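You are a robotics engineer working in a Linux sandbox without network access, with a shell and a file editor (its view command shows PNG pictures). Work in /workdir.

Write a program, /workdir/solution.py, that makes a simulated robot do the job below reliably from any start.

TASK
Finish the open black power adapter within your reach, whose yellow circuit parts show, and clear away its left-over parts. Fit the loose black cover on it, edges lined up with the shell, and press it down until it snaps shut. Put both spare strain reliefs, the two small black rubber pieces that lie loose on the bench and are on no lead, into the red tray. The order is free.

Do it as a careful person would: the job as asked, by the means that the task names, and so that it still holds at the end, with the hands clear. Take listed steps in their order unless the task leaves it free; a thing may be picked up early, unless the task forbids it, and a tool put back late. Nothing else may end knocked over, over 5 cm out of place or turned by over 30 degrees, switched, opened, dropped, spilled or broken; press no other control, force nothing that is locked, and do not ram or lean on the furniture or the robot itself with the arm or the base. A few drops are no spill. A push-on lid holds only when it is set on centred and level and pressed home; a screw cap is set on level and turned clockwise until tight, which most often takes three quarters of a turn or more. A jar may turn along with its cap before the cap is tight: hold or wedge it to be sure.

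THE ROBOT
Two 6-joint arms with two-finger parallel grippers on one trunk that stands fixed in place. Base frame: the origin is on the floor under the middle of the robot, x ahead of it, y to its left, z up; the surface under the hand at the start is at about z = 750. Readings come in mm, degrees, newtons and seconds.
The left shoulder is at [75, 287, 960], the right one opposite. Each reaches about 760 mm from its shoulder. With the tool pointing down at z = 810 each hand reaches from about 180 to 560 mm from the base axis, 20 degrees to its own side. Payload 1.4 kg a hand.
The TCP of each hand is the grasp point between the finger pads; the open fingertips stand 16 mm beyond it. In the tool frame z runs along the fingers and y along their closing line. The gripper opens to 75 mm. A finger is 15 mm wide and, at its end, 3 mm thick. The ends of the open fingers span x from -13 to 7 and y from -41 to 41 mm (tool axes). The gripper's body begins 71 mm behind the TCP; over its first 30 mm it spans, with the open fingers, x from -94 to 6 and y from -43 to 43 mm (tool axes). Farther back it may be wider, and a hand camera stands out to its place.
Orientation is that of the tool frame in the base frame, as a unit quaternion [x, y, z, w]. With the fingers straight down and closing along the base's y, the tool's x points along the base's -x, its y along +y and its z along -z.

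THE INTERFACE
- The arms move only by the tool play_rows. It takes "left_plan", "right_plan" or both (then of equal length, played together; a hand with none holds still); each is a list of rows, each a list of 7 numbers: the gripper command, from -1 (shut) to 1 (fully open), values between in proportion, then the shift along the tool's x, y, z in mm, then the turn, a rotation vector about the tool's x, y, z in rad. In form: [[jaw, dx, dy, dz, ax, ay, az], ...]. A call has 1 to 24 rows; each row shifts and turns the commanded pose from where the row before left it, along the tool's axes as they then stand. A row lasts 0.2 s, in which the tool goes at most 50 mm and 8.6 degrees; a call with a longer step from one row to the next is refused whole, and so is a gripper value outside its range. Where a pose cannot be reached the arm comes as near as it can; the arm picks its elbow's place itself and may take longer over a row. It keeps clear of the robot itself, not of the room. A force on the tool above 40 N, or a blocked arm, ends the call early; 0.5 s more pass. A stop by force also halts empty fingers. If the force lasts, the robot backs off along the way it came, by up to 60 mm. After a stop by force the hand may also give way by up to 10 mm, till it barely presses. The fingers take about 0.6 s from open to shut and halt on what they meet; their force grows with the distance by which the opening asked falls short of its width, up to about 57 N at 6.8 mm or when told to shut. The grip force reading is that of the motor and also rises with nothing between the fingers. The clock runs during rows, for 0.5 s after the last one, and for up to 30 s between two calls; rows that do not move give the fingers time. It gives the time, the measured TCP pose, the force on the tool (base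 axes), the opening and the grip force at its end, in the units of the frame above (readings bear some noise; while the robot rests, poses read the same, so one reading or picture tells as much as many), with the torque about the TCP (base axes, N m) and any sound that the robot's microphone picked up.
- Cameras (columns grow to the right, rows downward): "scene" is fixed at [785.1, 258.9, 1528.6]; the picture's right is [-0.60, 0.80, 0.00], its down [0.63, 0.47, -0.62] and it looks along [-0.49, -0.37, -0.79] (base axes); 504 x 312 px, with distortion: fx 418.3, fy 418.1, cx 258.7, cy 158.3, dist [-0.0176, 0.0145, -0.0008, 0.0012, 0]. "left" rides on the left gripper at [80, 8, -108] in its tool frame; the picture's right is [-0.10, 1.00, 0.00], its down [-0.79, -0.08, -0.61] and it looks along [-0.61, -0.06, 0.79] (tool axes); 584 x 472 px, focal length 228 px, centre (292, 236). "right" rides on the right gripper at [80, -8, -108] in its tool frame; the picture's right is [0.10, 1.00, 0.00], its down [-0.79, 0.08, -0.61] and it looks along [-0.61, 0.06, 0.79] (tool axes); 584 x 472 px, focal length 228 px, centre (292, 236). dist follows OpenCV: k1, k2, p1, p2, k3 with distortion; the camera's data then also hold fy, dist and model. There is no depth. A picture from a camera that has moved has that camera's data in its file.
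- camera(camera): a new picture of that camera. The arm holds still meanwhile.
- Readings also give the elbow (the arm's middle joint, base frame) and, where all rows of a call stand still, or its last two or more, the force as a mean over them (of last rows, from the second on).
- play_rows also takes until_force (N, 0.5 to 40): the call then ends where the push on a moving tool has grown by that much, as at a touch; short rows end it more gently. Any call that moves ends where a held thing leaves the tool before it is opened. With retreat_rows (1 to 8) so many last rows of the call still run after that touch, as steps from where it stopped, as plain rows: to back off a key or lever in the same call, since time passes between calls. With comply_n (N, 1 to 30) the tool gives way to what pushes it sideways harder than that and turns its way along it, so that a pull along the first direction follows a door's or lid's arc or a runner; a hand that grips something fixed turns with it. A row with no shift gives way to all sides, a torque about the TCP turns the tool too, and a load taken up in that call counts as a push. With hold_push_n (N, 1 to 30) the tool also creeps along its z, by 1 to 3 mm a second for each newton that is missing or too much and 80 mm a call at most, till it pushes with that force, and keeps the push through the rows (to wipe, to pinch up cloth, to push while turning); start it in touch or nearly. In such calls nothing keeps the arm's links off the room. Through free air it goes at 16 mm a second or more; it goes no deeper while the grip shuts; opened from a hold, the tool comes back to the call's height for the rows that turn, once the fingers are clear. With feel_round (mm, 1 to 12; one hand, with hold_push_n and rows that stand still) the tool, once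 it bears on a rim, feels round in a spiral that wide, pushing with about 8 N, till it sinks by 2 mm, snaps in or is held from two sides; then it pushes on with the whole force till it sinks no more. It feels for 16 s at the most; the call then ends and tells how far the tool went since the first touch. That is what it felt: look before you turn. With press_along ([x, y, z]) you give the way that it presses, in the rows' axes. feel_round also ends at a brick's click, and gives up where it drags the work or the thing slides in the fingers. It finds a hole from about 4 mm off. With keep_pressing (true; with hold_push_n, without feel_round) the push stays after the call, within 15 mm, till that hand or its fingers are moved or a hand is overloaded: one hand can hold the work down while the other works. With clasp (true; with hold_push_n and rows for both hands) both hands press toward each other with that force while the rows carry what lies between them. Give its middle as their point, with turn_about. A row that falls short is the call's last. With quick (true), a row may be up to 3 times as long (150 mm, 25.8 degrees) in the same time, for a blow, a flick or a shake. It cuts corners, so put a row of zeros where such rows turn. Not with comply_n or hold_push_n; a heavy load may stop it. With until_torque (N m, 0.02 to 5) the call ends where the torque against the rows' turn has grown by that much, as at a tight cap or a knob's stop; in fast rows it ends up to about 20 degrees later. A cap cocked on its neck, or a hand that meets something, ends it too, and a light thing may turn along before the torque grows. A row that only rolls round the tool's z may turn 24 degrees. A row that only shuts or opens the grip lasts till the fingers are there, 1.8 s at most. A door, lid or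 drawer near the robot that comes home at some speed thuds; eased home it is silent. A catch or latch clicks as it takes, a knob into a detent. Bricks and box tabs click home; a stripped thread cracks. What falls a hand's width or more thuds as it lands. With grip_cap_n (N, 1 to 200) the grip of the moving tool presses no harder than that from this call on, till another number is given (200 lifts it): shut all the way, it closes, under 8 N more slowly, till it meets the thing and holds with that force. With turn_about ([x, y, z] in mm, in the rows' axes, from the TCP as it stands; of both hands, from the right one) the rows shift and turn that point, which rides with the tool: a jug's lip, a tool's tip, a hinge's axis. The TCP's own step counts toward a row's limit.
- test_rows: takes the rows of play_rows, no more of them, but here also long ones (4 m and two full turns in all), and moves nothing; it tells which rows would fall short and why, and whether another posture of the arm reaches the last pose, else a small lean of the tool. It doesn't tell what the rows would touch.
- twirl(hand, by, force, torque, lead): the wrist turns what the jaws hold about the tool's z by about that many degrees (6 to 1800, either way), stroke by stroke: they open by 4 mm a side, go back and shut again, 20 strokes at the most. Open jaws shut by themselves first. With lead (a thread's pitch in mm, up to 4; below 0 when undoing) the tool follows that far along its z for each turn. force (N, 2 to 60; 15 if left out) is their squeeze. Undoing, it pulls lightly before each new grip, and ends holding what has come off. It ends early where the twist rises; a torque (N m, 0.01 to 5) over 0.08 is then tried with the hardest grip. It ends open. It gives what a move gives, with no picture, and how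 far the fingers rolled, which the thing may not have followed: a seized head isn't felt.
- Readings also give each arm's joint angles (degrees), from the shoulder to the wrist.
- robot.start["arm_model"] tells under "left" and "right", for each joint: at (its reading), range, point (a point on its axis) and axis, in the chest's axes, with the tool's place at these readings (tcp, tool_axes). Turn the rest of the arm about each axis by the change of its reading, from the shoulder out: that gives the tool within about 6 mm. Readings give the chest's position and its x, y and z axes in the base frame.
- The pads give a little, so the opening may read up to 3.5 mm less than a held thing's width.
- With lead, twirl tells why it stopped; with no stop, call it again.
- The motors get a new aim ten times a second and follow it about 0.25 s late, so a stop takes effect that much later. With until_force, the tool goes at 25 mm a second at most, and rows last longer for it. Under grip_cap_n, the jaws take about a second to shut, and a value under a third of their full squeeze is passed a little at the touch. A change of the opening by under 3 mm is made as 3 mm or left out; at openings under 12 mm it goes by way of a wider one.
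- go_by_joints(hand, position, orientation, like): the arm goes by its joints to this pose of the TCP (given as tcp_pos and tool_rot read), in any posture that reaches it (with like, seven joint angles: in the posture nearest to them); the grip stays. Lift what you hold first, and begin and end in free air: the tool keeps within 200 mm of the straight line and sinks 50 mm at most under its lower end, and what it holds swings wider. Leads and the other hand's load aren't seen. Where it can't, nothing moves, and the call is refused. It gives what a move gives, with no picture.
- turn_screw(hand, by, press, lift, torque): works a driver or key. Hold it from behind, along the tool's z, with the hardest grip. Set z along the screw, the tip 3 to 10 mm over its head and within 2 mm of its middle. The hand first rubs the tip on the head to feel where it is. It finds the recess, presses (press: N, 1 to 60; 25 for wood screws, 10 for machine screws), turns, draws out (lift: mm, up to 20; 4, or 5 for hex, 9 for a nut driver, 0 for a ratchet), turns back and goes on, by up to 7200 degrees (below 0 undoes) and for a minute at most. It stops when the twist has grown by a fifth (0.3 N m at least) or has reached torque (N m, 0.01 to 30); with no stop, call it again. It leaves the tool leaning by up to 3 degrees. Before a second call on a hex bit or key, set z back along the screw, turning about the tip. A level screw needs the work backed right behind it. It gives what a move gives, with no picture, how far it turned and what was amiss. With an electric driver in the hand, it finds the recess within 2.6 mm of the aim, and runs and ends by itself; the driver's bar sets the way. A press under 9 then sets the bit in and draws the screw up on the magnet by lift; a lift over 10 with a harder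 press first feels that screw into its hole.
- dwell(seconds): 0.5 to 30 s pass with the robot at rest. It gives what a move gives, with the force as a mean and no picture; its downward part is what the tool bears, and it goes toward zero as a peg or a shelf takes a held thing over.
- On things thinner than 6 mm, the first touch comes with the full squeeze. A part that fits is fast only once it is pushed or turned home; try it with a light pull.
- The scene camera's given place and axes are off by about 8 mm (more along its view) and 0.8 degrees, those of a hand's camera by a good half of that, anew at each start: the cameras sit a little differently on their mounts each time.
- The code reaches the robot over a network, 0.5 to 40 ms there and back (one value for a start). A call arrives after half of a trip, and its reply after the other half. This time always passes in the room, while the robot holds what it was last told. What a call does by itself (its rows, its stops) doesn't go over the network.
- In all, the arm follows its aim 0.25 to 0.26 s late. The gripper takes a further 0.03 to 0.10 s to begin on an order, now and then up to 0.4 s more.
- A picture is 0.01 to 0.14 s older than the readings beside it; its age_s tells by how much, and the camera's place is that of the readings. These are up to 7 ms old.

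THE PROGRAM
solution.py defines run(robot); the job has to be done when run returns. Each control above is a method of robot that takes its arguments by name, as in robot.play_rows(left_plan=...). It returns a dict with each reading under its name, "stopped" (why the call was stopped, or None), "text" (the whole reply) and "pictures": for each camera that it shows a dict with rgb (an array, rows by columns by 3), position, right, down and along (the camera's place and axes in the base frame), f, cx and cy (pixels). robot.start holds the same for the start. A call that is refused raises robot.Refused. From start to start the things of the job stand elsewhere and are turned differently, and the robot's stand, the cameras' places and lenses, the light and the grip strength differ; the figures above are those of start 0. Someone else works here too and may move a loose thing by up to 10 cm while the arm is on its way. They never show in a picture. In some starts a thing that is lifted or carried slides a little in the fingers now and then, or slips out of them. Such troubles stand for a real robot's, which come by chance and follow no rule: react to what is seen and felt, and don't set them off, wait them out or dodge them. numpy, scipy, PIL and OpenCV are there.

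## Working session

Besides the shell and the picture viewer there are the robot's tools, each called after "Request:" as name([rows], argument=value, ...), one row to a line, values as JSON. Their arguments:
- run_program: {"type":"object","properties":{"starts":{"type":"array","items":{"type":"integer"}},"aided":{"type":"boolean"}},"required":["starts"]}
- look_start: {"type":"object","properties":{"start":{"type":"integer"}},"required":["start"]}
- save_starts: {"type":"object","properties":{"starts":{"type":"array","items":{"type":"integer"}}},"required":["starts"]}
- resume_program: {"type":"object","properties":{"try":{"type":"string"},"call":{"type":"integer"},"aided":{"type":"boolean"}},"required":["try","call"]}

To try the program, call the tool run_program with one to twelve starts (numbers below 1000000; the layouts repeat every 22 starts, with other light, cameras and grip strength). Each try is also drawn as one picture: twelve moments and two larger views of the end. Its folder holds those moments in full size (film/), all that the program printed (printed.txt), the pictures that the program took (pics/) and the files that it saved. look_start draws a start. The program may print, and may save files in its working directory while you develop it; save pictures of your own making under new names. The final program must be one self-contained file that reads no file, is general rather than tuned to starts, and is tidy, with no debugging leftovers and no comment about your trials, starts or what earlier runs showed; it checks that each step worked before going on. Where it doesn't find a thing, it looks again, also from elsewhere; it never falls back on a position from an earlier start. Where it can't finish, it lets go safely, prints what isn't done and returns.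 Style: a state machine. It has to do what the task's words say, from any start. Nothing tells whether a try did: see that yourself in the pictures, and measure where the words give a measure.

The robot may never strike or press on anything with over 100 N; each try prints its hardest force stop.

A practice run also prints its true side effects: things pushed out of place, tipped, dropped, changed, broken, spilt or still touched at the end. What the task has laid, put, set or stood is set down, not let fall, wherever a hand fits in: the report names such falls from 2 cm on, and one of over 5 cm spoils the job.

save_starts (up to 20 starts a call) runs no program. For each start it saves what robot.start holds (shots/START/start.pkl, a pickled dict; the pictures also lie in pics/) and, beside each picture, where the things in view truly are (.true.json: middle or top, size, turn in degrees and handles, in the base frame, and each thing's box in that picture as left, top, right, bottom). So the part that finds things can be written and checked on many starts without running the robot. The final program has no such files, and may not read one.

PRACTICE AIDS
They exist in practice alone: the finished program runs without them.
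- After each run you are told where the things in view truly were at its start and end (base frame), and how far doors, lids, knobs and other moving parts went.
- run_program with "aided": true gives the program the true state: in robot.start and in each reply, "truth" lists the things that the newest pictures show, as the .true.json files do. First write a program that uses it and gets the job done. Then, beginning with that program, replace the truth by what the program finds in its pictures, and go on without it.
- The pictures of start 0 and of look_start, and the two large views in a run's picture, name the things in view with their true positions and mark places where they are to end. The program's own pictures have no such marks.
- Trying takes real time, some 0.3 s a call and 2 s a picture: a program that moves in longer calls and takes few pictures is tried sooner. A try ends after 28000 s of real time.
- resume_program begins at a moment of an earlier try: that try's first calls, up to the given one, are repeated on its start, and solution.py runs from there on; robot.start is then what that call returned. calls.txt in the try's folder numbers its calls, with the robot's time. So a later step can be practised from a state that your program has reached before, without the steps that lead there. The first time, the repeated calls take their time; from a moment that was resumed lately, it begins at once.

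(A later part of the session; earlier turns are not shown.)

```bash
cd /workdir; cat src/a_base.py src/b_vision.py
```

```text
"""Close the open power adapter and put both spare strain reliefs into the red tray.

All geometry is reckoned in the bench frame: x runs across the bench, away from
the robot, from the middle of the groove; y runs along the bench, from straight
ahead of the robot; z is the height over the floor. Lengths are in mm and angles in degrees.

The arms' readings are some way off the truth, so every picture is first placed
by the bench's long edges, and the fingertips in it tell where the hand is.
"""
from collections import Counter

import cv2
import numpy as np
from numpy.linalg import inv, norm
from scipy.spatial.transform import Rotation


# ---------------------------------------------------------------- geometry

def frame(rotation, position):
    pose = np.eye(4)
    pose[:3, :3] = rotation
    pose[:3, 3] = position
    return pose


def turn(rotvec):
    return Rotation.from_rotvec(rotvec, degrees=True).as_matrix()


def flat(x, y, z, yaw):
    """A level pose."""
    return frame(turn([0, 0, yaw]), [x, y, z])


def apply(pose, points):
    return np.asarray(points, float) @ pose[:3, :3].T + pose[:3, 3]


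def nudged(pose, step):
    """The pose shifted by step[:3] and turned about its origin by step[3:]."""
    return frame(turn(step[3:]) @ pose[:3, :3], pose[:3, 3] + step[:3])


def raised(pose, height):
    return frame(pose[:3, :3], pose[:3, 3] + [0, 0, height])


def backed(pose, distance):
    """A tool pose drawn back along the fingers."""
    return frame(pose[:3, :3], pose[:3, 3] - distance * pose[:3, 2])


def between(a, b):
    """The step that nudges pose a into pose b."""
    rotation = Rotation.from_matrix(b[:3, :3] @ a[:3, :3].T)
    return np.r_[b[:3, 3] - a[:3, 3], rotation.as_rotvec(degrees=True)]


def yaw_of(pose):
    return np.degrees(np.arctan2(pose[1, 0], pose[0, 0]))


def tilt_of(pose):
    return np.degrees(np.arccos(min(abs(pose[2, 2]), 1.0)))


def wrapped(angle, period=360):
    return (angle + period / 2) % period - period / 2


def pointing(yaw, lean=0.0, roll=0.0):
    """Tool axes: fingers down, the camera looking toward yaw, the tips leant that way."""
    return turn([0, 0, yaw]) @ turn([roll, 0, 0]) @ turn([0, -lean, 0]) @ np.diag([-1.0, 1, -1])


def rounded_box(length, width, radius, rings):
    """Points of a box with round corners; rings are (height, inset) pairs."""
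    points = []
    for height, inset in rings:
        for quarter, (sx, sy) in enumerate(((1, 1), (-1, 1), (-1, -1), (1, -1))):
            angle = np.linspace(0, np.pi / 2, 7) + quarter * np.pi / 2
            points.append(np.c_[sx * (length / 2 - radius) + (radius - inset) * np.cos(angle),
                                sy * (width / 2 - radius) + (radius - inset) * np.sin(angle),
                                np.full(7, height)])
    return np.vstack(points)


def box(xs, ys, zs):
    return np.array([(x, y, z) for x in xs for y in ys for z in zs], float)


# ------------------------------------------------------------ known shapes

BENCH_Z, BOARD_Z, GROOVE_Z = 750.0, 756.0, 749.0
BENCH_EDGE, TRIM_EDGE, BOARDS_NEAR, GROOVE_HALF, BOARDS_FAR = -200.0, -170.5, -66.0, 13.2, 74.2
# The long edges of the wood: x, z and the side on which the wood lies.
BENCH_LINES = np.array([(TRIM_EDGE, BENCH_Z - 0.6, 1), (BOARDS_NEAR, BOARD_Z - 0.6, 1),
                        (-GROOVE_HALF, BOARD_Z, -1), (GROOVE_HALF, BOARD_Z, 1),
                        (BOARDS_FAR, BOARD_Z, -1)])

BOARD_COLOUR = np.array([190.0, 143, 82])

CASE_LENGTH, CASE_WIDTH = 104.0, 58.0
COVER_HEIGHT, SHELL_HEIGHT, PARTS_HEIGHT = 19.0, 17.0, 33.0
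SHUT_HEIGHT, LOOSE_HEIGHT = 18.3, 22.0      # of the cover's edge over the shell's foot
COVER = rounded_box(CASE_LENGTH, CASE_WIDTH, 6.0, [(0, 0), (15.3, 0), (17.2, 0.5), (18.6, 1.9), (19.1, 3.8)])
SHELL = rounded_box(CASE_LENGTH, CASE_WIDTH, 6.2, [(0, 2.4), (0.3, 1.2), (1.2, 0.3), (2.4, 0), (SHELL_HEIGHT, 0)])
LIP = box([1.9 - CASE_LENGTH / 2], range(-9, 20), [18.3])      # the inner edge of the shell's lip, at the lead's end
OPEN_ADAPTER = rounded_box(CASE_LENGTH, CASE_WIDTH, 6, [(0, 0), (PARTS_HEIGHT, 0)])

TRANSFORMER, LEAD_EXIT = (-8.0, 2.0), -17.0      # in the shell, whose x points away from the lead

TRAY_RIM_Z, TRAY_FLOOR_Z = 800.0, 752.5
TRAY = rounded_box(208, 158, 14, [(0, 16), (47, 8), (47, 0), (50, 0)])
TRAY_FLOOR = np.array([88.0, 63])      # half its length and width

# A strain relief about its middle, lying on its side; x points to its thin end.
RELIEF = np.array([(x, radius * np.cos(angle), radius * np.sin(angle) - 0.1 * x)
                   for x, radius in ((-10.3, 5.0), (-5.5, 5.0), (10.3, 2.3))
                   for angle in np.radians(range(0, 360, 20))])
RELIEF_HEIGHT = 4.0

FULL_OPENING, TIP_Z = 75.0, 16.0


def tip_at(place, lean, aside=0.0):
    """The tool pose whose fingers lean along a place's x, their lowest corners level with it and to either side."""
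    return place @ frame(pointing(0, lean), [0, aside, 0]) @ flat(-6, 0, -TIP_Z, 0)


def fingertip(opening, side):
    """The last 14 mm of a finger, in the tool frame."""
    return np.vstack([box((6, -4.6 - 0.8 * back), side * (opening / 2 + np.array([0, 2.6 + 0.18 * back])),
                          [TIP_Z - back]) for back in (0, 14)])


def hand_parts(opening):
    """Convex parts that together enclose the hand, in the tool frame."""
    parts = [box((8, -94), (-opening / 2 - 30, opening / 2 + 30), (-66, -140)),
             box((8, -94), (-50, 50), (-68, -140))]
    for side in (1, -1):
        root = box((6, -75), side * (opening / 2 + np.array([0, 28])), [-66])
        parts.append(np.vstack([fingertip(opening, side), root]))
    return parts


def hand_points(opening):
    """Points on the fingers, on their way shut, on the hand's body and on its camera, in the tool frame."""
    points = [box((8, -45, -94), (-45, 0, 45), [-68]), box((60, 80, 105), (-25, 0, 25), [-92])]
    for back in (0, 3, 6, 12, 20, 30, 45, 62):
        halves = np.linspace(2, opening / 2 + 2.6 + 0.25 * back, 5)
        points.append(box(np.linspace(6, -4.6 - 0.8 * back, 5), np.r_[halves, -halves], [TIP_Z - back]))
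    return np.vstack(points)


def surface_height(x):
    x = np.asarray(x, float)
    height = np.where((x > BOARDS_NEAR) & (x < BOARDS_FAR), BOARD_Z, BENCH_Z)
    return np.where(abs(x) < GROOVE_HALF, GROOVE_Z, height)



def ground_under(case):
    """The height at which a case lies on the bench."""
    return surface_height(case[0, 3] + np.linspace(-30, 30, 7)).max()

# ---------------------------------------------------------------- pictures

def sample(image, pixels):
    pixels = np.asarray(pixels, np.float32)
    grid = pixels.reshape(-1, pixels.shape[-2], 2)
    values = cv2.remap(image, grid[..., 0], grid[..., 1], cv2.INTER_LINEAR, borderMode=cv2.BORDER_REPLICATE)
    return values.reshape(pixels.shape[:-1] + image.shape[2:])


def disk(size):
    return cv2.getStructuringElement(cv2.MORPH_ELLIPSE, (size, size))


def ramp(value, low, high):
    return np.clip((value - low) / (high - low), 0, 1)


def woodiness(rgb):
    r, g, b = np.moveaxis(rgb, -1, 0) + 1
    hue = (g - b) / np.maximum(r - b, 1)
    return ramp((r - b) / (r + b), 0.06, 0.14) * ramp(hue, 0.2, 0.3) * ramp(hue, 0.95, 0.85) * ramp(r, 50, 70)


class View:
    """A picture, the pose of its camera, and the pixels that the hand hides."""

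    def __init__(self, picture):
        self.rgb = picture["rgb"].astype(np.float32)
        r, g, b = np.moveaxis(self.rgb, -1, 0)
        self.warmth = r - b
        # Low on black things alone, also where they shine.
        self.lightness = 0.65 * (r + np.maximum(r - b, 0) + np.maximum(2 * g - r - b, 0))
        self.focal = picture["f"]
        self.centre = np.array([picture["cx"], picture["cy"]]) - 0.5
        axes = np.array([picture["right"], picture["down"], picture["along"]], float).T
        self.pose = frame(Rotation.from_matrix(axes).as_matrix(), picture["position"])
        self.hidden = np.zeros(r.shape, np.uint8)
        self.gain = np.ones(3, np.float32)
        self.placed = False

    @property
    def middle(self):
        """The y along the bench about which the camera sees it."""
        eye, axis = self.pose[:3, 3], self.pose[:3, 2]
        return np.clip(eye[1] + axis[1] * (eye[2] - BOARD_Z) / max(-axis[2], 0.5), -150, 150)

    def balance(self):
        """Find the gains that give the boards their usual colour."""
        spots = box((-55, -40, -25, 25, 45, 65), self.middle + np.arange(-300, 300, 10), [BOARD_Z])
        pixels = self.project(spots)
        colours = sample(self.rgb, pixels)[self.shows(pixels)]
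        colours = colours[woodiness(colours) > 0.5]
        if len(colours) > 20:
            self.gain = np.float32(BOARD_COLOUR / np.median(colours, axis=0))

    def project(self, points, pose=None):
        pose = self.pose if pose is None else pose
        local = (points - pose[:3, 3]) @ pose[:3, :3]
        return self.focal * local[..., :2] / np.maximum(local[..., 2:], 1.0) + self.centre

    def rays(self, pixels):
        return np.c_[(pixels - self.centre) / self.focal, np.ones(len(pixels))] @ self.pose[:3, :3].T

    def silhouette(self, points, margin=0):
        """Mask of a convex thing, grown by margin pixels."""
        mask = np.zeros_like(self.hidden)
        pixels = np.clip(self.project(points), -5000, 5000)
        cv2.fillConvexPoly(mask, cv2.convexHull(np.round(pixels).astype(np.int32)), 1)
        return cv2.dilate(mask, disk(2 * margin + 1)) if margin else mask

    def shows(self, pixels, also_hidden=0):
        rows, columns = self.hidden.shape
        u, v = np.moveaxis(np.round(np.clip(pixels, -9, 9999)).astype(int), -1, 0)
        inside = (u > 2) & (u < columns - 3) & (v > 2) & (v < rows - 3)
        hidden = self.hidden | also_hidden
        return inside & (hidden[np.clip(v, 0, rows - 1), np.clip(u, 0, columns - 1)] == 0)

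    def downward_pixels(self):
        """A thin grid of the free pixels that look down, and their rays."""
        rows, columns = self.hidden.shape
        pixels = np.mgrid[6:columns:7, 6:rows:6].reshape(2, -1).T
        rays = self.rays(pixels)
        keep = self.shows(pixels) & (rays[:, 2] < -0.3 * norm(rays, axis=1))
        return pixels[keep], rays[keep]


class TopView:
    """A picture redrawn on a level plane, one pixel a mm; rows run along x."""

    def __init__(self, view, height, xs=(-220, 220), ys=(-400, 330)):
        self.origin, self.height, self.eye = np.array([xs[0], ys[0]]), height, view.pose[:3, 3]
        self.x, self.y = np.mgrid[xs[0]:xs[1], ys[0]:ys[1]]
        points = np.dstack([self.x, self.y, np.full(self.x.shape, height)])
        self.pixels = view.project(points)
        self.distance = norm(points - self.eye, axis=2)
        self.valid = view.shows(self.pixels) & (self.eye[2] - height > 0.3 * self.distance)
        self.rgb = sample(view.rgb, self.pixels) * view.gain

    def at_height(self, points, height):
        """Where the lines of sight through these points come to that height."""
        return self.eye + (points - self.eye) * (height - self.eye[2]) / (points[..., 2:] - self.eye[2])

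    def behind(self, image, points):
        """The values of an image of this plane where these points show in it."""
        return sample(np.float32(image), (self.at_height(points, self.height)[..., :2] - self.origin)[..., ::-1])

    def blobs(self, mask):
        """The points (x, y) of each connected part of the mask, the largest first."""
        count, labels = cv2.connectedComponents((mask & self.valid).astype(np.uint8))
        cells = np.argwhere(labels)
        owner = labels[cells[:, 0], cells[:, 1]]
        return sorted((cells[owner == k] + self.origin for k in range(1, count)), key=len, reverse=True)


# ----------------------------------------------------------- model fitting

GLOW = 0.2      # pixels by which a bright ground eats into a dark thing


def search(score, spread, rounds=10, count=250):
    """The step, of about that spread, with the highest score (cross-entropy method)."""
    random = np.random.default_rng(0)
    spread = np.asarray(spread, float)
    mean, shape = np.zeros(len(spread)), np.eye(len(spread))
    for _ in range(rounds):
        trials = random.multivariate_normal(mean, shape, count)
        best = trials[np.argsort(-score(trials * spread))[:count // 10]]
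        shape = 0.7 * (best - mean).T @ (best - mean) / len(best) + 0.15 * shape
        mean = best.mean(axis=0)
    return mean * spread


def robust_fit(residuals, step, spread, scale):
    """Gauss-Newton on residuals in pixels, with a prior of that spread about zero."""
    free = np.flatnonzero(spread)
    prior = (1.5 / np.asarray(spread, float)[free]) ** 2
    step = np.array(step, float)
    for _ in range(4):
        error = residuals(step)
        slope = np.stack([residuals(step + 1e-3 * np.eye(len(step))[k]) - error for k in free], axis=1) / 1e-3
        weighted = slope.T / (1 + (error / scale) ** 2) ** 2
        step[free] -= np.linalg.solve(weighted @ slope + np.diag(prior), weighted @ error + prior * step[free])
    return step


def steepest_rise(image, pixels, normals, reach):
    """Where the image rises most along each normal, and by how much."""
    if not len(pixels):
        return pixels, np.zeros(0)
    offsets = np.arange(-reach - 1.5, reach + 1.6, 0.5)
    lines = pixels[:, None] + offsets[:, None] * normals[:, None]
    across = (normals[:, ::-1] * [-1, 1])[:, None]
    profile = sum(sample(image, lines + k * across) for k in (-1, 0, 1)) / 3
    rise, offsets = profile[:, 4:] - profile[:, :-4], offsets[3:-3]
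    peak = np.argmax(rise[:, 1:-1] * (1 - 0.3 * (offsets / reach) ** 2), axis=1)
    before, top, after = (rise[np.arange(len(peak)), peak + k] for k in range(3))
    shift = offsets[peak] + 0.5 * np.clip(0.5 * (before - after) / np.minimum(before - 2 * top + after, -1e-6), -1, 1)
    return pixels + shift[:, None] * normals, top


def outline(view, shape, pose, spacing=1.5):
    """Points of a convex shape that lie on its outline in the view, and the outward normals."""
    pixels = view.project(apply(pose, shape))
    first = cv2.convexHull(pixels.astype(np.float32), returnPoints=False)[:, 0]
    second = np.roll(first, -1)
    sides = pixels[second] - pixels[first]
    ends = np.r_[0, np.cumsum(norm(sides, axis=1))]
    places = np.arange(0, ends[-1], max(spacing, ends[-1] / 400))
    side = np.searchsorted(ends, places, "right") - 1
    length = np.diff(ends)[side, None]
    share = (places - ends[side])[:, None] / length
    normals = sides[side, ::-1] * [1, -1] / length
    normals *= np.sign(np.sum(normals * (pixels[first[side]] - pixels.mean(axis=0))))
    return shape[first[side]] * (1 - share) + shape[second[side]] * share, normals


def align_outline(view, image, points, normals, pose, spread):
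    """Coarse: the pose near the given one at which the image is brighter just outside the outline."""
    soft = cv2.GaussianBlur(image, (0, 0), 1.2)
    arms = points @ pose[:3, :3].T

    def contrast(steps):
        pixels = view.project(arms @ turn(steps[:, 3:]).transpose(0, 2, 1) + pose[:3, 3] + steps[:, None, :3])
        rise = sample(soft, pixels + 2 * normals) - sample(soft, pixels - 2 * normals)
        return np.clip(rise, -30, 70).mean(axis=1)

    return nudged(pose, search(contrast, spread))


def line_normals(view, points, along, toward):
    """The pixels of points on lines that run along one direction, and their normals toward another."""
    pixels = view.project(points)
    normals = (view.project(points + along) - pixels)[:, ::-1] * [-1, 1]
    normals /= norm(normals, axis=1)[:, None] + 1e-9
    return pixels, normals * np.sign(np.sum(normals * (view.project(points + toward) - pixels), axis=1))[:, None]


def fit_shape(view, shape, pose, spread, coarse=None, hidden=0, image=None, inner=None):
    """Fit a dark convex thing by its outline, and by inner edges (points and normals) if there are any.

    Gives its pose and the share of its visible outline that lies on an edge.
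    """
    image = view.lightness if image is None else image

    def visible_outline(at):
        points, normals = outline(view, shape, at)
        seen = view.shows(view.project(apply(at, points)), hidden)
        if inner is None:
            return points[seen], normals[seen]
        return np.vstack([points[seen], inner[0]]), np.vstack([normals[seen], inner[1]])

    if len(visible_outline(pose)[0]) < 12:
        return pose, 0.0
    if coarse is not None:
        pose = align_outline(view, image, *visible_outline(pose), pose, coarse)
    step = np.zeros(6)
    for reach in (4, 2.5, 2):
        points, normals = visible_outline(nudged(pose, step))
        edges, rise = steepest_rise(image, view.project(apply(nudged(pose, step), points)), normals, reach)
        clear = rise > 18
        if clear.sum() < 12:
            return pose, 0.0

        def residuals(trial):
            pixels = view.project(apply(nudged(pose, trial), points[clear]))
            return np.sum((pixels - edges[clear]) * normals[clear], axis=1) - GLOW

        step = robust_fit(residuals, step, spread, reach / 2.5)
    return nudged(pose, step), np.sum(abs(residuals(step)) < 1) / len(points)


# --------------------------------------------------------------- the bench

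def wood_layout(x):
    """Weights for where the bench shows wood and where it does not."""
    return 1.0 * ((x > TRIM_EDGE) & (x < BOARDS_FAR)) - 2.5 * (abs(x) < GROOVE_HALF)


def bench_match(view, yaw):
    """How well the wood in a view fits a bench turned by yaw, and that bench's distance."""
    pixels, rays = view.downward_pixels()
    spots = view.pose[:2, 3] + rays[:, :2] * (BOARD_Z - view.pose[2, 3]) / rays[:, 2:]
    votes = (woodiness(view.rgb[pixels[:, 1], pixels[:, 0]]) - 0.4) * (norm(spots, axis=1) < 800)
    bins = np.arange(-800, 801, 4)
    profile = np.histogram(spots @ turn([0, 0, yaw])[:2, 0], bins, weights=votes)[0]
    match = np.correlate(profile, wood_layout(np.arange(-200, 201, 4)), "same")
    return match.max(), bins[match.argmax()] + 2


def find_bench(scene, hand_views):
    """The bench frame in the base frame, roughly, from pictures placed in the base frame."""
    yaw = max(np.arange(-70, 70, 1.0), key=lambda angle: bench_match(scene, angle)[0])
    distance = np.median([bench_match(view, yaw)[1] for view in [scene] + hand_views])
    return flat(distance / np.cos(np.radians(yaw)), 0, 0, yaw)


def align_bench(view, tool, mount, spread):
    """Coarse: the tool pose near the given one at which the wood lies where it should."""
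    view.pose = tool @ mount
    pixels, rays = view.downward_pixels()
    votes = woodiness(view.rgb[pixels[:, 1], pixels[:, 0]]) - 0.4
    lever = view.pose[:3, 3] - tool[:3, 3]

    def agreement(steps):
        turns = turn(steps[:, 3:])
        eyes = tool[:3, 3] + steps[:, :3] + turns @ lever
        x = eyes[:, :1] + (BOARD_Z - 2 - eyes[:, 2:]) * (turns[:, 0] @ rays.T) / (turns[:, 2] @ rays.T)
        return wood_layout(x) @ votes - np.sum((steps / np.maximum(spread, 1e-9)) ** 2, axis=1)

    return nudged(tool, search(agreement, spread, rounds=12))


def bench_edges(view, reach):
    """Edge points for the bench's lines: line numbers, model points, pixels, normals; and how many were tried."""
    along = view.middle + 120 * np.sinh(np.linspace(-2, 2, 160))
    lines = np.repeat(np.arange(len(BENCH_LINES)), len(along))
    x, z, side = BENCH_LINES[lines].T
    points = np.c_[x, np.tile(along, len(BENCH_LINES)), z]
    pixels, normals = line_normals(view, points, [0, 1, 0], side[:, None] * [1, 0, 0])
    seen = view.shows(pixels) & (apply(inv(view.pose), points)[:, 2] > 20)
    # The boards' near edge is marked by their white face, which shows from the front alone.
    seen &= (x != BOARDS_NEAR) | (view.pose[0, 3] < BOARDS_NEAR - 30)
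    edges, rise = steepest_rise(view.warmth, pixels[seen], normals[seen], reach)
    clear = rise > 12
    return lines[seen][clear], points[seen][clear], edges[clear], normals[seen][clear], seen.sum()


def fit_bench(view, tool, mount, spread):
    """Fit the tool pose to the bench's edges; gives it and the share of them that agree."""
    step = np.zeros(6)
    for reach in (7, 4, 2, 2):
        view.pose = nudged(tool, step) @ mount
        lines, points, edges, normals, tried = bench_edges(view, reach)
        if len(lines) < 30:
            return tool, 0.0

        def residuals(trial):
            return np.sum((view.project(points, nudged(tool, trial) @ mount) - edges) * normals, axis=1)

        step = robust_fit(residuals, step, spread, reach / 2.5)
    agreeing = np.bincount(lines[abs(residuals(step)) < 0.8], minlength=len(BENCH_LINES))
    return nudged(tool, step), agreeing.sum() / tried if np.sum(agreeing >= 8) >= 3 else 0.0


def scene_view(picture, bench):
    """A picture of the fixed camera, placed by the bench's edges."""
    view = View(picture)
    lens = np.array([[picture["f"], 0, view.centre[0]], [0, picture["fy"], view.centre[1]], [0, 0, 1]])
    view = View({**picture, "rgb": cv2.undistort(picture["rgb"], lens, np.asarray(picture["dist"], float))})
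    spread, fixed = np.array([14, 0, 4, 0.5, 0.5, 0.8]), np.eye(4)
    view.pose = fit_bench(view, align_bench(view, inv(bench) @ view.pose, fixed, spread), fixed, spread)[0]
    view.balance()
    return view


def fit_mount(views, mount, opening):
    """The camera's true pose on the hand, from the fingertips in pictures at that opening."""
    view = views[0]
    # The fingers stay dark in all the pictures while what lies behind them changes.
    image = np.max([other.lightness for other in views], axis=0)
    kept, view.pose = view.pose, mount
    tips = [outline(view, fingertip(opening, side), np.eye(4), 1.0) for side in (1, -1)]
    points, normals = (np.vstack(part) for part in zip(*tips))
    points, normals = points[points[:, 2] > 4], normals[points[:, 2] > 4]
    spread = np.array([5, 5, 7, 0, 0, 0])
    step = between(np.eye(4), align_outline(view, image, points, normals, np.eye(4), spread))
    for reach in (3, 2):
        edges, rise = steepest_rise(image, view.project(points + step[:3]), normals, reach)

        def residuals(trial):
            return np.sum((view.project(points + trial[:3]) - edges) * normals, axis=1) * (rise > 25)

        step = robust_fit(residuals, step, spread, reach / 2.5)
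    good = (abs(residuals(step)) < 1) & (rise > 25)
    view.pose = kept
    support = min(good[points[:, 1] > 0].mean(), good[points[:, 1] < 0].mean())
    return frame(mount[:3, :3], mount[:3, 3] - step[:3]), support
```

```bash
cd /workdir; cat src/c_arm.py src/d_things.py
```

```text
# ---------------------------------------------------------------- the arms

TRAVEL_Z = 860.0      # the hand clears everything on the bench at this height


class Arm:
    """One arm with its hand and camera. Poses given to it are true poses in the bench frame."""

    JOINTS = [0, 1, 3, 4, 5, 6]
    PLAY = np.array([0.17, 0.8, 0.38, 0.38, 0.22, 0.18])     # how far friction holds each joint back
    LEVER = np.array([9.0, 9.0, 5.0, 4.0, 3.0, 1.2])         # mm at the hand per degree
    STIFFNESS = np.radians([80.0, 80, 80, 10, 10, 10])       # N m per degree
    PARKED = np.array([-5.0, 15, 90, 75, 90, -5])
    ELBOW_BENT = 30.0                                        # beyond this the arm is too nearly straight

    def __init__(self, robot, side):
        self.robot, self.side = robot, side
        start = robot.start
        model = start["arm_model"][side]
        self.zero, self.limits, self.pivots, self.axes = (
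            np.array(model[key], float)[self.JOINTS] for key in ("at", "range", "point", "axis"))
        self.axes /= norm(self.axes, axis=1)[:, None]
        self.zero_tool = frame(Rotation.from_matrix(np.transpose(model["tool_axes"])).as_matrix(), model["tcp"])
        self.chest = frame(Rotation.from_matrix(np.transpose(start["chest axes"])).as_matrix(),
                           start["chest position"])
        self.from_base = np.eye(4)
        self.error = np.zeros(6)          # from the pose that is read to the true one
        self.placed = False               # whether a picture has told that error yet
        self.jaw = 1.0
        self.sounds = []                  # what was heard while this arm moved
        self.note(start)
        self.aim = self.joints.copy()     # the joint angles that the motors are told
        self.nominal_mount = inv(self.read_pose) @ View(start["pictures"][side]).pose
        self.mount, self.calibrated = self.nominal_mount, False

    # Kinematics

    def forward(self, joints):
        """The pose that is read at these joint angles, and its slopes by them."""
        link = self.from_base @ self.chest
        pivots, axes = np.zeros((6, 3)), np.zeros((6, 3))
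        for k, rotation in enumerate(turn(self.axes * (joints - self.zero)[:, None])):
            pivots[k], axes[k] = apply(link, self.pivots[k]), link[:3, :3] @ self.axes[k]
            link = link @ frame(rotation, self.pivots[k] - rotation @ self.pivots[k])
        pose = link @ self.zero_tool
        return pose, np.vstack([np.radians(np.cross(axes, pose[:3, 3] - pivots)).T, axes.T])

    def inverse(self, pose, joints):
        """Joint angles near the given ones at which that pose is read, and what is left over."""
        weight = np.array([1, 1, 1, 3, 3, 3.0])
        for _ in range(25):
            reached, slopes = self.forward(joints)
            miss, slopes = between(reached, pose) * weight, slopes * weight[:, None]
            if norm(miss) < 0.02:
                break
            step = np.linalg.solve(slopes.T @ slopes + 0.005 * np.eye(6), slopes.T @ miss)
            joints = np.clip(joints + step * min(1, 25 / max(abs(step).max(), 1e-9)), *self.limits.T)
            joints[2] = max(joints[2], 16.0)
        return joints, norm(miss)

    def to_read(self, pose):
        return nudged(pose, -self.error)

    def joints_for(self, pose, spare=0.0):
        """Joint angles for a true pose, or None where it is not within easy reach."""
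        joints, miss = self.inverse(self.to_read(pose), np.array([30.0, 50, 60, 50, 90, 0]))
        margin = np.minimum(joints - self.limits[:, 0], self.limits[:, 1] - joints).min()
        return joints if miss < 0.3 and joints[2] > self.ELBOW_BENT + spare and margin > 3 + spare / 2 else None

    def heading(self, spot):
        """The yaw at which the arm points at a spot."""
        way = np.asarray(spot)[:2] - apply(self.from_base @ self.chest, self.pivots[0])[:2]
        return np.degrees(np.arctan2(way[1], way[0]))

    def vantage(self, spot, distance):
        """A pose within reach, as upright as can be, at which the fingers point at the spot from that far."""
        poses = (backed(frame(pointing(self.heading(spot), lean), spot), distance) for lean in range(0, 45, 4))
        return next((pose for pose in poses if self.joints_for(pose, 5) is not None), None)

    def least_lean(self, places, leans, spare):
        """The first of the leans with which the fingertips reach all the places, or None."""
        return next((lean for lean in leans
                     if all(self.joints_for(tip_at(place, lean), spare) is not None for place in places)), None)

    # Readings

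    def note(self, reply):
        self.reply = reply
        joints = np.array(reply[self.side + "_joint angles"], float)[self.JOINTS]
        pose, slopes = self.forward(joints)
        # The angles are read in tenths of a degree; the tool's position is read more finely.
        rest = apply(self.from_base, reply[self.side + "_tcp_pos"]) - pose[:3, 3]
        self.joints = joints + np.linalg.pinv(slopes[:3]) @ rest
        self.read_pose = self.forward(self.joints)[0]
        self.opening = reply[self.side + "_width"]
        self.force = self.from_base[:3, :3] @ reply[self.side + "_ft_force"]

    def use_bench(self, bench):
        self.from_base = inv(bench)
        self.note(self.reply)

    @property
    def pose(self):
        return nudged(self.read_pose, self.error)

    @property
    def touching(self):
        """Whether the hand bears on something below it."""
        return self.force[2] > 3.0

    @property
    def holding(self):
        """Whether something keeps the fingers from shutting."""
        return self.jaw == -1 and self.opening > 2.5

    # Motion

    def play(self, path, still=0, **options):
        """Send the aim through these joint angles; tells whether the arm went the whole way."""
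        rows, last = [], self.forward(self.aim)[0]
        for joints in path:
            pose = self.forward(joints)[0]
            rows.append([self.jaw, *map(float, apply(inv(last), pose[:3, 3])),
                         *map(float, Rotation.from_matrix(last[:3, :3].T @ pose[:3, :3]).as_rotvec())])
            last = pose
        rows += [[self.jaw] + [0.0] * 6] * still
        for first in range(0, len(rows), 24):
            reply = self.robot.play_rows(**{self.side + "_plan": rows[first:first + 24]}, **options)
            self.note(reply)
            self.sounds += [sound for sound in ("snap", "pop") if sound in str(reply.get("heard"))]
            if reply["stopped"] or "out of reach" in reply["text"]:
                self.aim = self.joints.copy()
                return False
        if len(path):
            self.aim = path[-1]
        return True

    def path_to(self, goal, pace, straight=True):
        """Joint angles, a row apart, from the present aim to the goal."""
        start, end = self.forward(self.aim)[0], self.forward(goal)[0]
        way = between(start, end)
        swing = 0 if straight else np.max(abs(goal - self.aim) * self.LEVER)
        count = int(max(norm(way[:3]), swing, norm(way[3:]) * 5) / pace) + 1
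        path = []
        for share in np.arange(1, count) / count:
            joints = self.aim + share * (goal - self.aim)
            path.append(self.inverse(nudged(start, share * way), joints)[0] if straight else joints)
        return path + [goal]

    def drive(self, goal, pace, straight=True):
        """Go to these joint angles, aiming each past its goal by what friction will hold it back."""
        return self.play(self.path_to(goal + np.sign(goal - self.joints) * self.PLAY, pace, straight))

    def move(self, pose, pace=20.0):
        """Go to the pose along a straight line."""
        return self.drive(self.inverse(self.to_read(pose), self.joints)[0], pace)

    def travel(self, pose, pace=35.0):
        """Go to the pose by the joints, at a safe height."""
        goal = None if pose is None else self.joints_for(pose, -8)
        if goal is None or not self.rise_clear():
            return False
        above = self.inverse(self.to_read(raised(pose, max(TRAVEL_Z - pose[2, 3], 0))), goal)[0]
        return self.drive(above, pace, straight=False) and (pose[2, 3] >= TRAVEL_Z or self.move(pose))

    def rise(self, height, pace=15.0):
        return self.move(raised(self.pose, height), pace)

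    def rise_clear(self):
        return self.pose[2, 3] > TRAVEL_Z - 10 or self.rise(TRAVEL_Z - self.pose[2, 3])

    def park(self):
        """Lift the hand and swing it out of the other arm's way."""
        self.rise_clear()
        return self.drive(self.PARKED, 45.0, straight=False)

    def relax(self):
        """Aim at where the arm stands, so that friction alone holds it."""
        return self.play([self.joints])

    def edge_toward(self, pose, least, most=1.0):
        """Move the aim a little toward the pose: by at least so much along x, y and z."""
        miss = between(self.pose, pose)
        step = np.clip(0.7 * miss, -most, most) * [1, 1, 1, 0.2, 0.2, 0.2]
        step[:3] = np.sign(step[:3]) * np.maximum(abs(step[:3]), least)
        return self.play([self.inverse(nudged(self.forward(self.aim)[0], step), self.aim)[0]])

    def creep(self, pose, slack):
        """Come to rest at the pose, within the slack along x, y and z, by steps that are too small to overshoot."""
        def off():
            return abs(between(self.pose, pose)) > np.r_[slack, 0.7, 0.7, 0.7]

        for _ in range(40):
            if not off().any() and self.relax() and not off().any():
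                return True
            if not self.edge_toward(pose, off()[:3] * [0.5, 0.4, 1]) or self.touching:
                break
        self.relax()
        return False

    def feel_down(self, pose, step=1.5):
        """Sink toward the pose until the hand bears on something; tells whether it does."""
        for _ in range(40):
            if self.touching or self.pose[2, 3] < pose[2, 3] + 0.5 or not self.edge_toward(pose, [0, 0, step], step):
                break
        return self.touching

    def push(self, force, joints):
        """From these joint angles, aim each joint as far ahead as it takes to push down with that force."""
        slopes = self.forward(joints)[1][2] / np.radians(1) / 1000
        return self.play(self.path_to(joints - slopes * force / self.STIFFNESS, 8.0, straight=False), still=2)

    def set_opening(self, opening, **options):
        self.jaw = float(np.clip(2 * opening / FULL_OPENING - 1, -1, 1))
        return self.play([], still=3, **options)

    # Sight

    def view_of(self, picture):
        view = View(picture)
        view.pose = self.mount
        pinched = [box((-22, 18), (-14, 14), (0, 24))] if self.holding and self.opening < 30 else []
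        for part in hand_parts(self.opening) + pinched:
            view.hidden |= view.silhouette(part, 3 if self.calibrated else 12)
        view.pose = self.from_base @ View(picture).pose
        return view

    def place(self, view):
        """Place a view by the bench's edges, and learn from it how far the readings are off."""
        near, wide = np.array([3, 0, 3, 1, 1, 1.0]), np.array([12, 0, 9, 3, 3, 3.0])
        fits = [fit_bench(view, self.pose, self.mount, near)] if self.placed else []
        for spread in (near * 1.5, wide):
            if not fits or max(share for _, share in fits) < 0.55:
                fits.append(fit_bench(view, align_bench(view, self.pose, self.mount, spread), self.mount, spread))
        tool, share = max(fits, key=lambda fit: fit[1])
        view.placed = share > 0.35
        if view.placed:
            self.error, self.placed = between(self.read_pose, tool), True
        view.pose = self.pose @ self.mount
        view.balance()
        return view

    def calibrate(self, views):
        """Find how the camera sits on the hand, from views taken with the fingers fully open."""
        mount, support = fit_mount(views, self.nominal_mount, FULL_OPENING)
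        if support > 0.6:
            self.mount, self.calibrated = mount, True

    def look(self):
        return self.place(self.view_of(self.robot.camera(camera=self.side)["pictures"][self.side]))


# -------------------------------------------------------------- the things

def yellow(rgb):
    r, g, b = np.moveaxis(rgb, -1, 0)
    return (g > 0.85 * r) & (g < 1.2 * r) & (g - b > 0.2 * g) & (g > 110)


def black(rgb):
    r, g, b = np.moveaxis(rgb, -1, 0)
    return (r < 180) & (r - b < 0.2 * r + 8) & (g - (r + b) / 2 < 0.06 * g + 6)


def redness(rgb):
    r, g, b = np.moveaxis(rgb, -1, 0)
    return 255 * ramp((r - np.maximum(1.3 * g, b)) / (r + 20), 0.15, 0.35)


def opened(mask, size):
    return cv2.morphologyEx(mask.astype(np.uint8), cv2.MORPH_OPEN, disk(size)) > 0


def closed(mask, size):
    return cv2.morphologyEx(mask.astype(np.uint8), cv2.MORPH_CLOSE, disk(size)) > 0


def long_axis(blob):
    """The middle of a blob's least rectangle, the yaw of its long side, and its sides."""
    middle, sides, angle = cv2.minAreaRect(blob.astype(np.float32))
    return np.array(middle), wrapped(angle + 90 * (sides[1] > sides[0]), 180), sorted(sides, reverse=True)


def footprint(pose, points, margin=0.0):
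    """Which of the points (x, y) lie on a case at that pose."""
    local = abs((points - pose[:2, 3]) @ pose[:2, :2])
    return (local[..., 0] < CASE_LENGTH / 2 + margin) & (local[..., 1] < CASE_WIDTH / 2 + margin)


def within_reach(spot, bench):
    return norm(apply(bench, [*spot[:2], 0])[:2]) < 780


def shell_clutter(view, shell):
    """Pixels at which the circuit parts, the lead and the boards' white face break the shell's outline."""
    parts = box((-46, 48), (-25, 25), (SHELL_HEIGHT, PARTS_HEIGHT))
    lead = box((-74, -48), LEAD_EXIT + np.array([-6.5, 4.5]), (12, 22))
    face = box([BOARDS_NEAR], shell[1, 3] + np.array([-80, 80]), (BENCH_Z, BOARD_Z))
    return view.silhouette(apply(shell, parts), 1) | view.silhouette(apply(shell, lead), 1) | view.silhouette(face, 3)


def fit_shell(view, shell, spread, coarse=None, hidden=0):
    """Fit the open shell; spread and coarse are given as x, y, yaw."""
    def level(steps):
        return None if steps is None else [steps[0], steps[1], 0, 0, 0, steps[2]]

    if coarse is not None:
        shell, _ = fit_shape(view, SHELL, shell, level(spread), level(coarse), hidden | shell_clutter(view, shell))
    pixels, normals = line_normals(view, apply(shell, LIP), shell[:3, 1], shell[:3, 0])
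    seen = view.shows(pixels, hidden) & (apply(inv(shell), view.pose[:3, 3])[0] < -68)
    return fit_shape(view, SHELL, shell, level(spread), None, hidden | shell_clutter(view, shell),
                     inner=(LIP[seen], normals[seen]))


def find_shell(view, bench):
    """The open adapter's pose, found by its yellow transformer, or None."""
    tops, rims = TopView(view, BOARD_Z + 30), TopView(view, BOARD_Z + 12)
    case = cv2.GaussianBlur(np.float32(woodiness(rims.rgb) < 0.5) * (rims.rgb[..., 0] < 120), (0, 0), 2)
    band = rounded_box(CASE_LENGTH, CASE_WIDTH, 6, [(0, 3)])[:, :2]
    band = np.vstack([band * share + np.roll(band, 1, axis=0) * (1 - share) for share in np.linspace(0, 1, 9)])
    found = []
    for blob in tops.blobs(opened(closed(yellow(tops.rgb), 3), 11)):
        if not 450 < len(blob) < 2200 or not within_reach(blob.mean(axis=0), bench):
            continue
        poses = [flat(*blob.mean(axis=0), BOARD_Z, yaw) @ flat(-TRANSFORMER[0], -TRANSFORMER[1], 0, 0)
                 for yaw in range(-88, 90, 4)]

        def fit(pose):
            inside, outside = ((band * scale @ pose[:2, :2].T + pose[:2, 3] - rims.origin)[:, ::-1]
                               for scale in (1, [1.25, 1.45]))
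            return np.mean(sample(case, inside) - sample(case, outside))

        found.append(fit_shell(view, max(poses, key=fit), [5, 5, 3], [4, 4, 3]))
    return max(found, key=lambda fit: fit[1]) if found else (None, 0.0)


def wire_contrast(view, shell):
    """How clearly the dark output wire crosses the pale circuit board on its way to the shell's side."""
    lines = box(np.arange(-42, -28, 0.5), range(-21, -16), [19]).reshape(-1, 5, 3)
    light = brightness(sample(view.rgb, view.project(apply(shell, lines))))
    return np.median(cv2.morphologyEx(light, cv2.MORPH_BLACKHAT, np.ones((9, 1), np.uint8))[4:-4].max(axis=0))


def find_cases(view, bench, shape, shell=None):
    """Smooth black boxes of the adapter's size that lie flat on the bench: poses and supports, the best first."""
    top = TopView(view, BOARD_Z + shape[:, 2].max() - 4)
    mask = black(top.rgb)
    if shell is not None:
        mask &= sample(view.silhouette(apply(shell, OPEN_ADAPTER)), top.pixels) == 0
    found = []
    for blob in top.blobs(opened(closed(mask, 3), 37)):
        middle, yaw, _ = long_axis(blob)
        if 2500 < len(blob) < 14000 and within_reach(middle, bench):
            ground = ground_under(flat(*middle, 0, yaw))
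            found.append(fit_shape(view, shape, flat(*middle, ground, yaw), [5, 5, 1, 1, 1, 3], [7, 7, 0, 0, 0, 5]))
    return sorted(found, key=lambda fit: -fit[1])


def find_tray(view, bench):
    """The red tray's pose and its support."""
    top = TopView(view, TRAY_RIM_Z, xs=(-220, 400))
    blobs = [blob for blob in top.blobs(closed(redness(top.rgb) > 128, 15))
             if len(blob) > 12000 and within_reach(blob.mean(axis=0), bench)]
    if not blobs:
        return None, 0.0
    middle, yaw, sides = long_axis(blobs[0])
    image = np.float32(255 - redness(view.rgb * view.gain))
    fits = []
    # Part of the tray may be out of sight, so each corner of the red patch is tried as one of the tray's.
    for quarter, seen in ((0, sides), (90, sides[::-1])):
        for corner in box((-1, 1), (-1, 1), [0])[:, :2]:
            pose = flat(*middle, BENCH_Z, yaw + quarter) @ flat(*corner * (np.array(seen) / 2 - TRAY.max(axis=0)[:2]), 0, 0)
            fits.append(fit_shape(view, TRAY, pose, [9, 9, 0, 0, 0, 5], [10, 10, 0, 0, 0, 5], image=image))
    return max(fits, key=lambda fit: fit[1])
```

```bash
cd /workdir; cat src/e_reliefs.py
```

```text
# ------------------------------------------------------ the strain reliefs

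def brightness(rgb):
    """On a log scale, so that an edge counts alike on light and on dark ground."""
    return np.log(0.4 * rgb[..., 0] + 0.6 * rgb[..., 1] + 8).astype(np.float32)


def grown(mask, margin):
    return cv2.dilate(mask.astype(np.uint8), disk(2 * margin + 1)) > 0


def resting(view, point):
    """Where a relief lies that shows at this point: in the groove, on the boards or beside them."""
    eye = view.pose[:3, 3]
    groove, boards, bench = (eye + (point - eye) * (ground + RELIEF_HEIGHT - eye[2]) / (point[2] - eye[2])
                             for ground in (GROOVE_Z, BOARD_Z, BENCH_Z))
    return groove if abs(groove[0]) < GROOVE_HALF - 2 else boards if BOARDS_NEAR < boards[0] < BOARDS_FAR else bench


def fit_relief(view, spot, reach=5):
    """Fit a strain relief near a spot: its pose, the contrast of its outline, and its support."""
    image = 100 * brightness(view.rgb * view.gain)
    shifts = box(range(-reach, reach + 1), range(-reach, reach + 1), [0])[:, None]
    scale = view.focal / apply(inv(view.pose), spot)[2]
    found = []
    for yaw in range(0, 360, 15):
        points, normals = outline(view, RELIEF, flat(*spot, yaw))
        pixels = view.project(apply(flat(*spot, yaw), points) + shifts)
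        rise = sample(image, pixels + (1 + scale) * normals) - sample(image, pixels - 0.8 * normals)
        contrast = (np.clip(rise, -30, 60) * view.shows(pixels)).mean(axis=1)
        found.append((contrast.max(), yaw, spot + shifts[contrast.argmax(), 0]))
    contrast, yaw, spot = max(found, key=lambda fit: fit[0])
    pose, support = fit_shape(view, RELIEF, flat(*resting(view, spot), yaw), [2, 2, 0, 0, 0, 10], image=image)
    return pose, contrast, support


class Ground(TopView):
    """The bench near a camera, and what lies on it. Bare, the bench looks alike all along its length."""

    def __init__(self, view):
        super().__init__(view, BOARD_Z + 1, xs=(-260, 330), ys=(-480, 380))
        self.view = view
        self.valid &= (self.distance < 480) & (self.x > BENCH_EDGE)
        self.light = brightness(self.rgb)
        self.usual = np.ma.median(np.ma.array(self.light, mask=~self.valid), axis=1).filled(0)[:, None]
        self.darkening = (self.usual - self.light) * self.valid
        self.dark = black(self.rgb) & (self.darkening > 0.5)
        self.cases = np.zeros_like(self.dark)
        for blob in self.blobs(opened(self.dark, 7)):
            self.cases[tuple((blob - self.origin).T)] = len(blob) > 600
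        self.cases = closed(self.cases, 33)
        wood = (self.x > TRIM_EDGE) & (self.x < BOARDS_FAR) & (abs(self.x - BENCH_LINES[:, :1, None]).min(axis=0) > 6)
        self.cloth = wood & (abs(self.x) > GROOVE_HALF) & (woodiness(self.rgb) < 0.2) & (self.rgb[..., 0] < 235)
        self.cloth = opened(self.cloth & ~self.dark & self.valid, 7)

    def specks(self):
        """Spots that are darker than the bench to either side of them."""
        dips = cv2.morphologyEx(self.light, cv2.MORPH_BLACKHAT, np.ones((1, 35), np.uint8))
        dips = cv2.GaussianBlur(np.minimum(dips, 0.8) * self.valid, (0, 0), 3.5)
        peaks = (dips == cv2.dilate(dips, disk(15))) & (dips > np.where(self.usual > 4.5, 0.4, 0.22))
        blocked = self.cases | ~self.valid & (self.x > BENCH_EDGE)
        peaks &= ~grown(blocked, 10) & (self.distance < 2 * (self.eye[2] - BOARD_Z))
        return [resting(self.view, np.r_[cell + self.origin, self.height]) for cell in np.argwhere(peaks)]

    def covered_by(self, relief, margin):
        return sample(self.view.silhouette(apply(relief, RELIEF), margin), self.pixels) > 0

    def on_lead(self, relief):
        """Whether a thin dark line runs on from an end, as it does from the plug and from a fitted relief."""
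        lines = np.minimum(self.darkening, cv2.morphologyEx(self.light, cv2.MORPH_BLACKHAT, disk(11)))
        fan = np.array([[(x, y, -2) for y in np.linspace(-1, 1, 21) * (0.45 * x - 2.5)] for x in range(13, 28)])
        ahead, back = (np.percentile(self.behind(lines, apply(relief, fan * [side, 1, 1])).max(axis=1), 20)
                       for side in (1, -1))
        return ahead > 0.3 + 0.3 * (abs(relief[0, 3]) < GROOVE_HALF) or back > 0.7

    def lies_free(self, relief):
        """Whether it is black, on no lead, and has bare bench round it."""
        colour = np.median(self.behind(self.rgb, apply(relief, box(range(-8, 4), (-1, 0, 1), [0]))), axis=0)
        own = self.covered_by(relief, 2)
        ring = grown(own, 4) & ~own
        odd = (abs(self.darkening) > 0.75) | self.cloth | (redness(self.rgb) > 128)
        return black(colour) and colour[0] < 90 and odd[ring].mean() < 0.13 and not self.on_lead(relief)

    def reliefs(self):
        """The poses of the loose strain reliefs, the clearest first."""
        found = []
        fits = [fit_relief(self.view, spot) for spot in self.specks()]
        for pose, contrast, support in sorted(fits, key=lambda fit: -fit[1] * fit[2]):
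            apart = all(norm(pose[:2, 3] - other[:2, 3]) > 17 for other in found)
            if contrast > 30 and support > 0.42 and apart and BENCH_EDGE + 2 < pose[0, 3] < 280 and self.lies_free(pose):
                found.append(pose)
        return found

    def heights(self, without=None):
        """How high the bench, or whatever lies there, reaches at each spot."""
        heights = cv2.dilate(np.float32(surface_height(self.x)), disk(3))
        dark = self.dark if without is None else self.dark & ~self.covered_by(without, 4)
        for mask, margin, top in ((dark, 2, heights + 5), (opened(dark, 5), 2, heights + 11), (self.cloth, 3, heights + 12),
                                  (self.cases, 3, BOARD_Z + 40), (opened(redness(self.rgb) > 128, 9), 10, TRAY_RIM_Z)):
            heights = np.where(grown(mask & self.valid, margin), np.maximum(heights, top), heights)
        return heights

    def intrusion(self, heights, points):
        """How deep the deepest of these points would sink into something."""
        cells = np.clip(np.round(points[..., :2] - self.origin).astype(int), 0, np.array(heights.shape) - 1)
        return np.maximum(heights[cells[..., 0], cells[..., 1]] - points[..., 2], 0).max(axis=-1)


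def plan_grip(arm, ground, relief, tried=()):
    """The best grip on a relief, across it or by its ends: the tool's pose, its opening and the yaw; or None."""
    heights, middle = ground.heights(relief), relief[:3, 3] - [0, 0, RELIEF_HEIGHT]
    grips = []
    for yaw in np.r_[0, 180, yaw_of(relief) + np.arange(0, 360, 10)]:
        offset = yaw - yaw_of(relief)
        place = flat(*middle, yaw)
        lean = arm.least_lean([place, raised(place, 50)], range(0, 41, 5), 3) if abs(wrapped(offset, 90)) < 35 else None
        if lean is None:
            continue
        extent = (RELIEF @ turn([0, 0, offset]))[:, 1]
        awkward = (0.08 * abs(wrapped(offset, 90)) + 1.2 * (abs(wrapped(offset, 180)) > 45) + 0.08 * lean
                   + 0.004 * abs(wrapped(yaw - arm.heading(middle))) + sum(abs(wrapped(yaw - old, 180)) < 25 for old in tried))
        for gaps in box((3, 5, 8), (3, 5, 8), [0])[:, :2]:
            low, high = extent.min() - gaps[0], extent.max() + gaps[1]
            points = hand_points(high - low)
            for ahead in range(-5, 7):
                pose = tip_at(place @ flat(ahead + 0.09 * lean - 6, (low + high) / 2, 0, 0), lean)
                depth = ground.intrusion(heights, apply(pose, points))
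                grips.append((awkward + np.sum(3 / gaps) + 0.04 * ahead ** 2 + depth, depth, pose, high - low, yaw))
    grips = [grip for grip in grips if grip[1] < 7]
    return min(grips, key=lambda grip: grip[0])[2:] if grips else None


def reliefs_in(view, tray):
    """Where small black things lie on the tray's floor, in the tray's frame."""
    top = TopView(view, TRAY_FLOOR_Z + RELIEF_HEIGHT, xs=(-220, 400))
    floor = np.all(abs((np.dstack([top.x, top.y]) - tray[:2, 3]) @ tray[:2, :2]) < TRAY_FLOOR, axis=2)
    tint = (top.rgb[..., 0] - top.rgb[..., 1]) / (top.rgb[..., 0] + 30)
    dark = (tint < 0.42) & (top.rgb[..., 0] < 130) & closed(redness(top.rgb) > 128, 31)
    return [apply(inv(tray), [*blob.mean(axis=0), 0])[:2] for blob in top.blobs(opened(dark & floor, 3))
            if 40 < len(blob) < 600]


def plan_release(arm, tray, taken):
    """A tool pose on the tray's floor, well clear of its rim and of what lies in it; or None."""
    poses = []
    for spot in box(range(-54, 55, 18), range(-30, 31, 15), [TRAY_FLOOR_Z - BENCH_Z]):
        place = flat(*apply(tray, spot), arm.heading(apply(tray, spot)))
        lean = arm.least_lean([place, raised(place, 70)], range(0, 41, 5), 0)
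        if lean is None or any(norm(spot[:2] - other) < 40 for other in taken):
            continue
        points = apply(inv(tray) @ tip_at(place, lean), hand_points(35))
        beside = abs(np.min(TRAY_FLOOR + 10 - abs(points[:, :2]), axis=1)) - 7
        clearance = np.maximum(beside, points[:, 2] + BENCH_Z - TRAY_RIM_Z).min()
        poses.append((min(clearance, 20) - 0.2 * lean - 0.05 * norm(spot[:2]), tip_at(place, lean)))
    return max(poses, key=lambda pose: pose[0])[1] if poses else None
```

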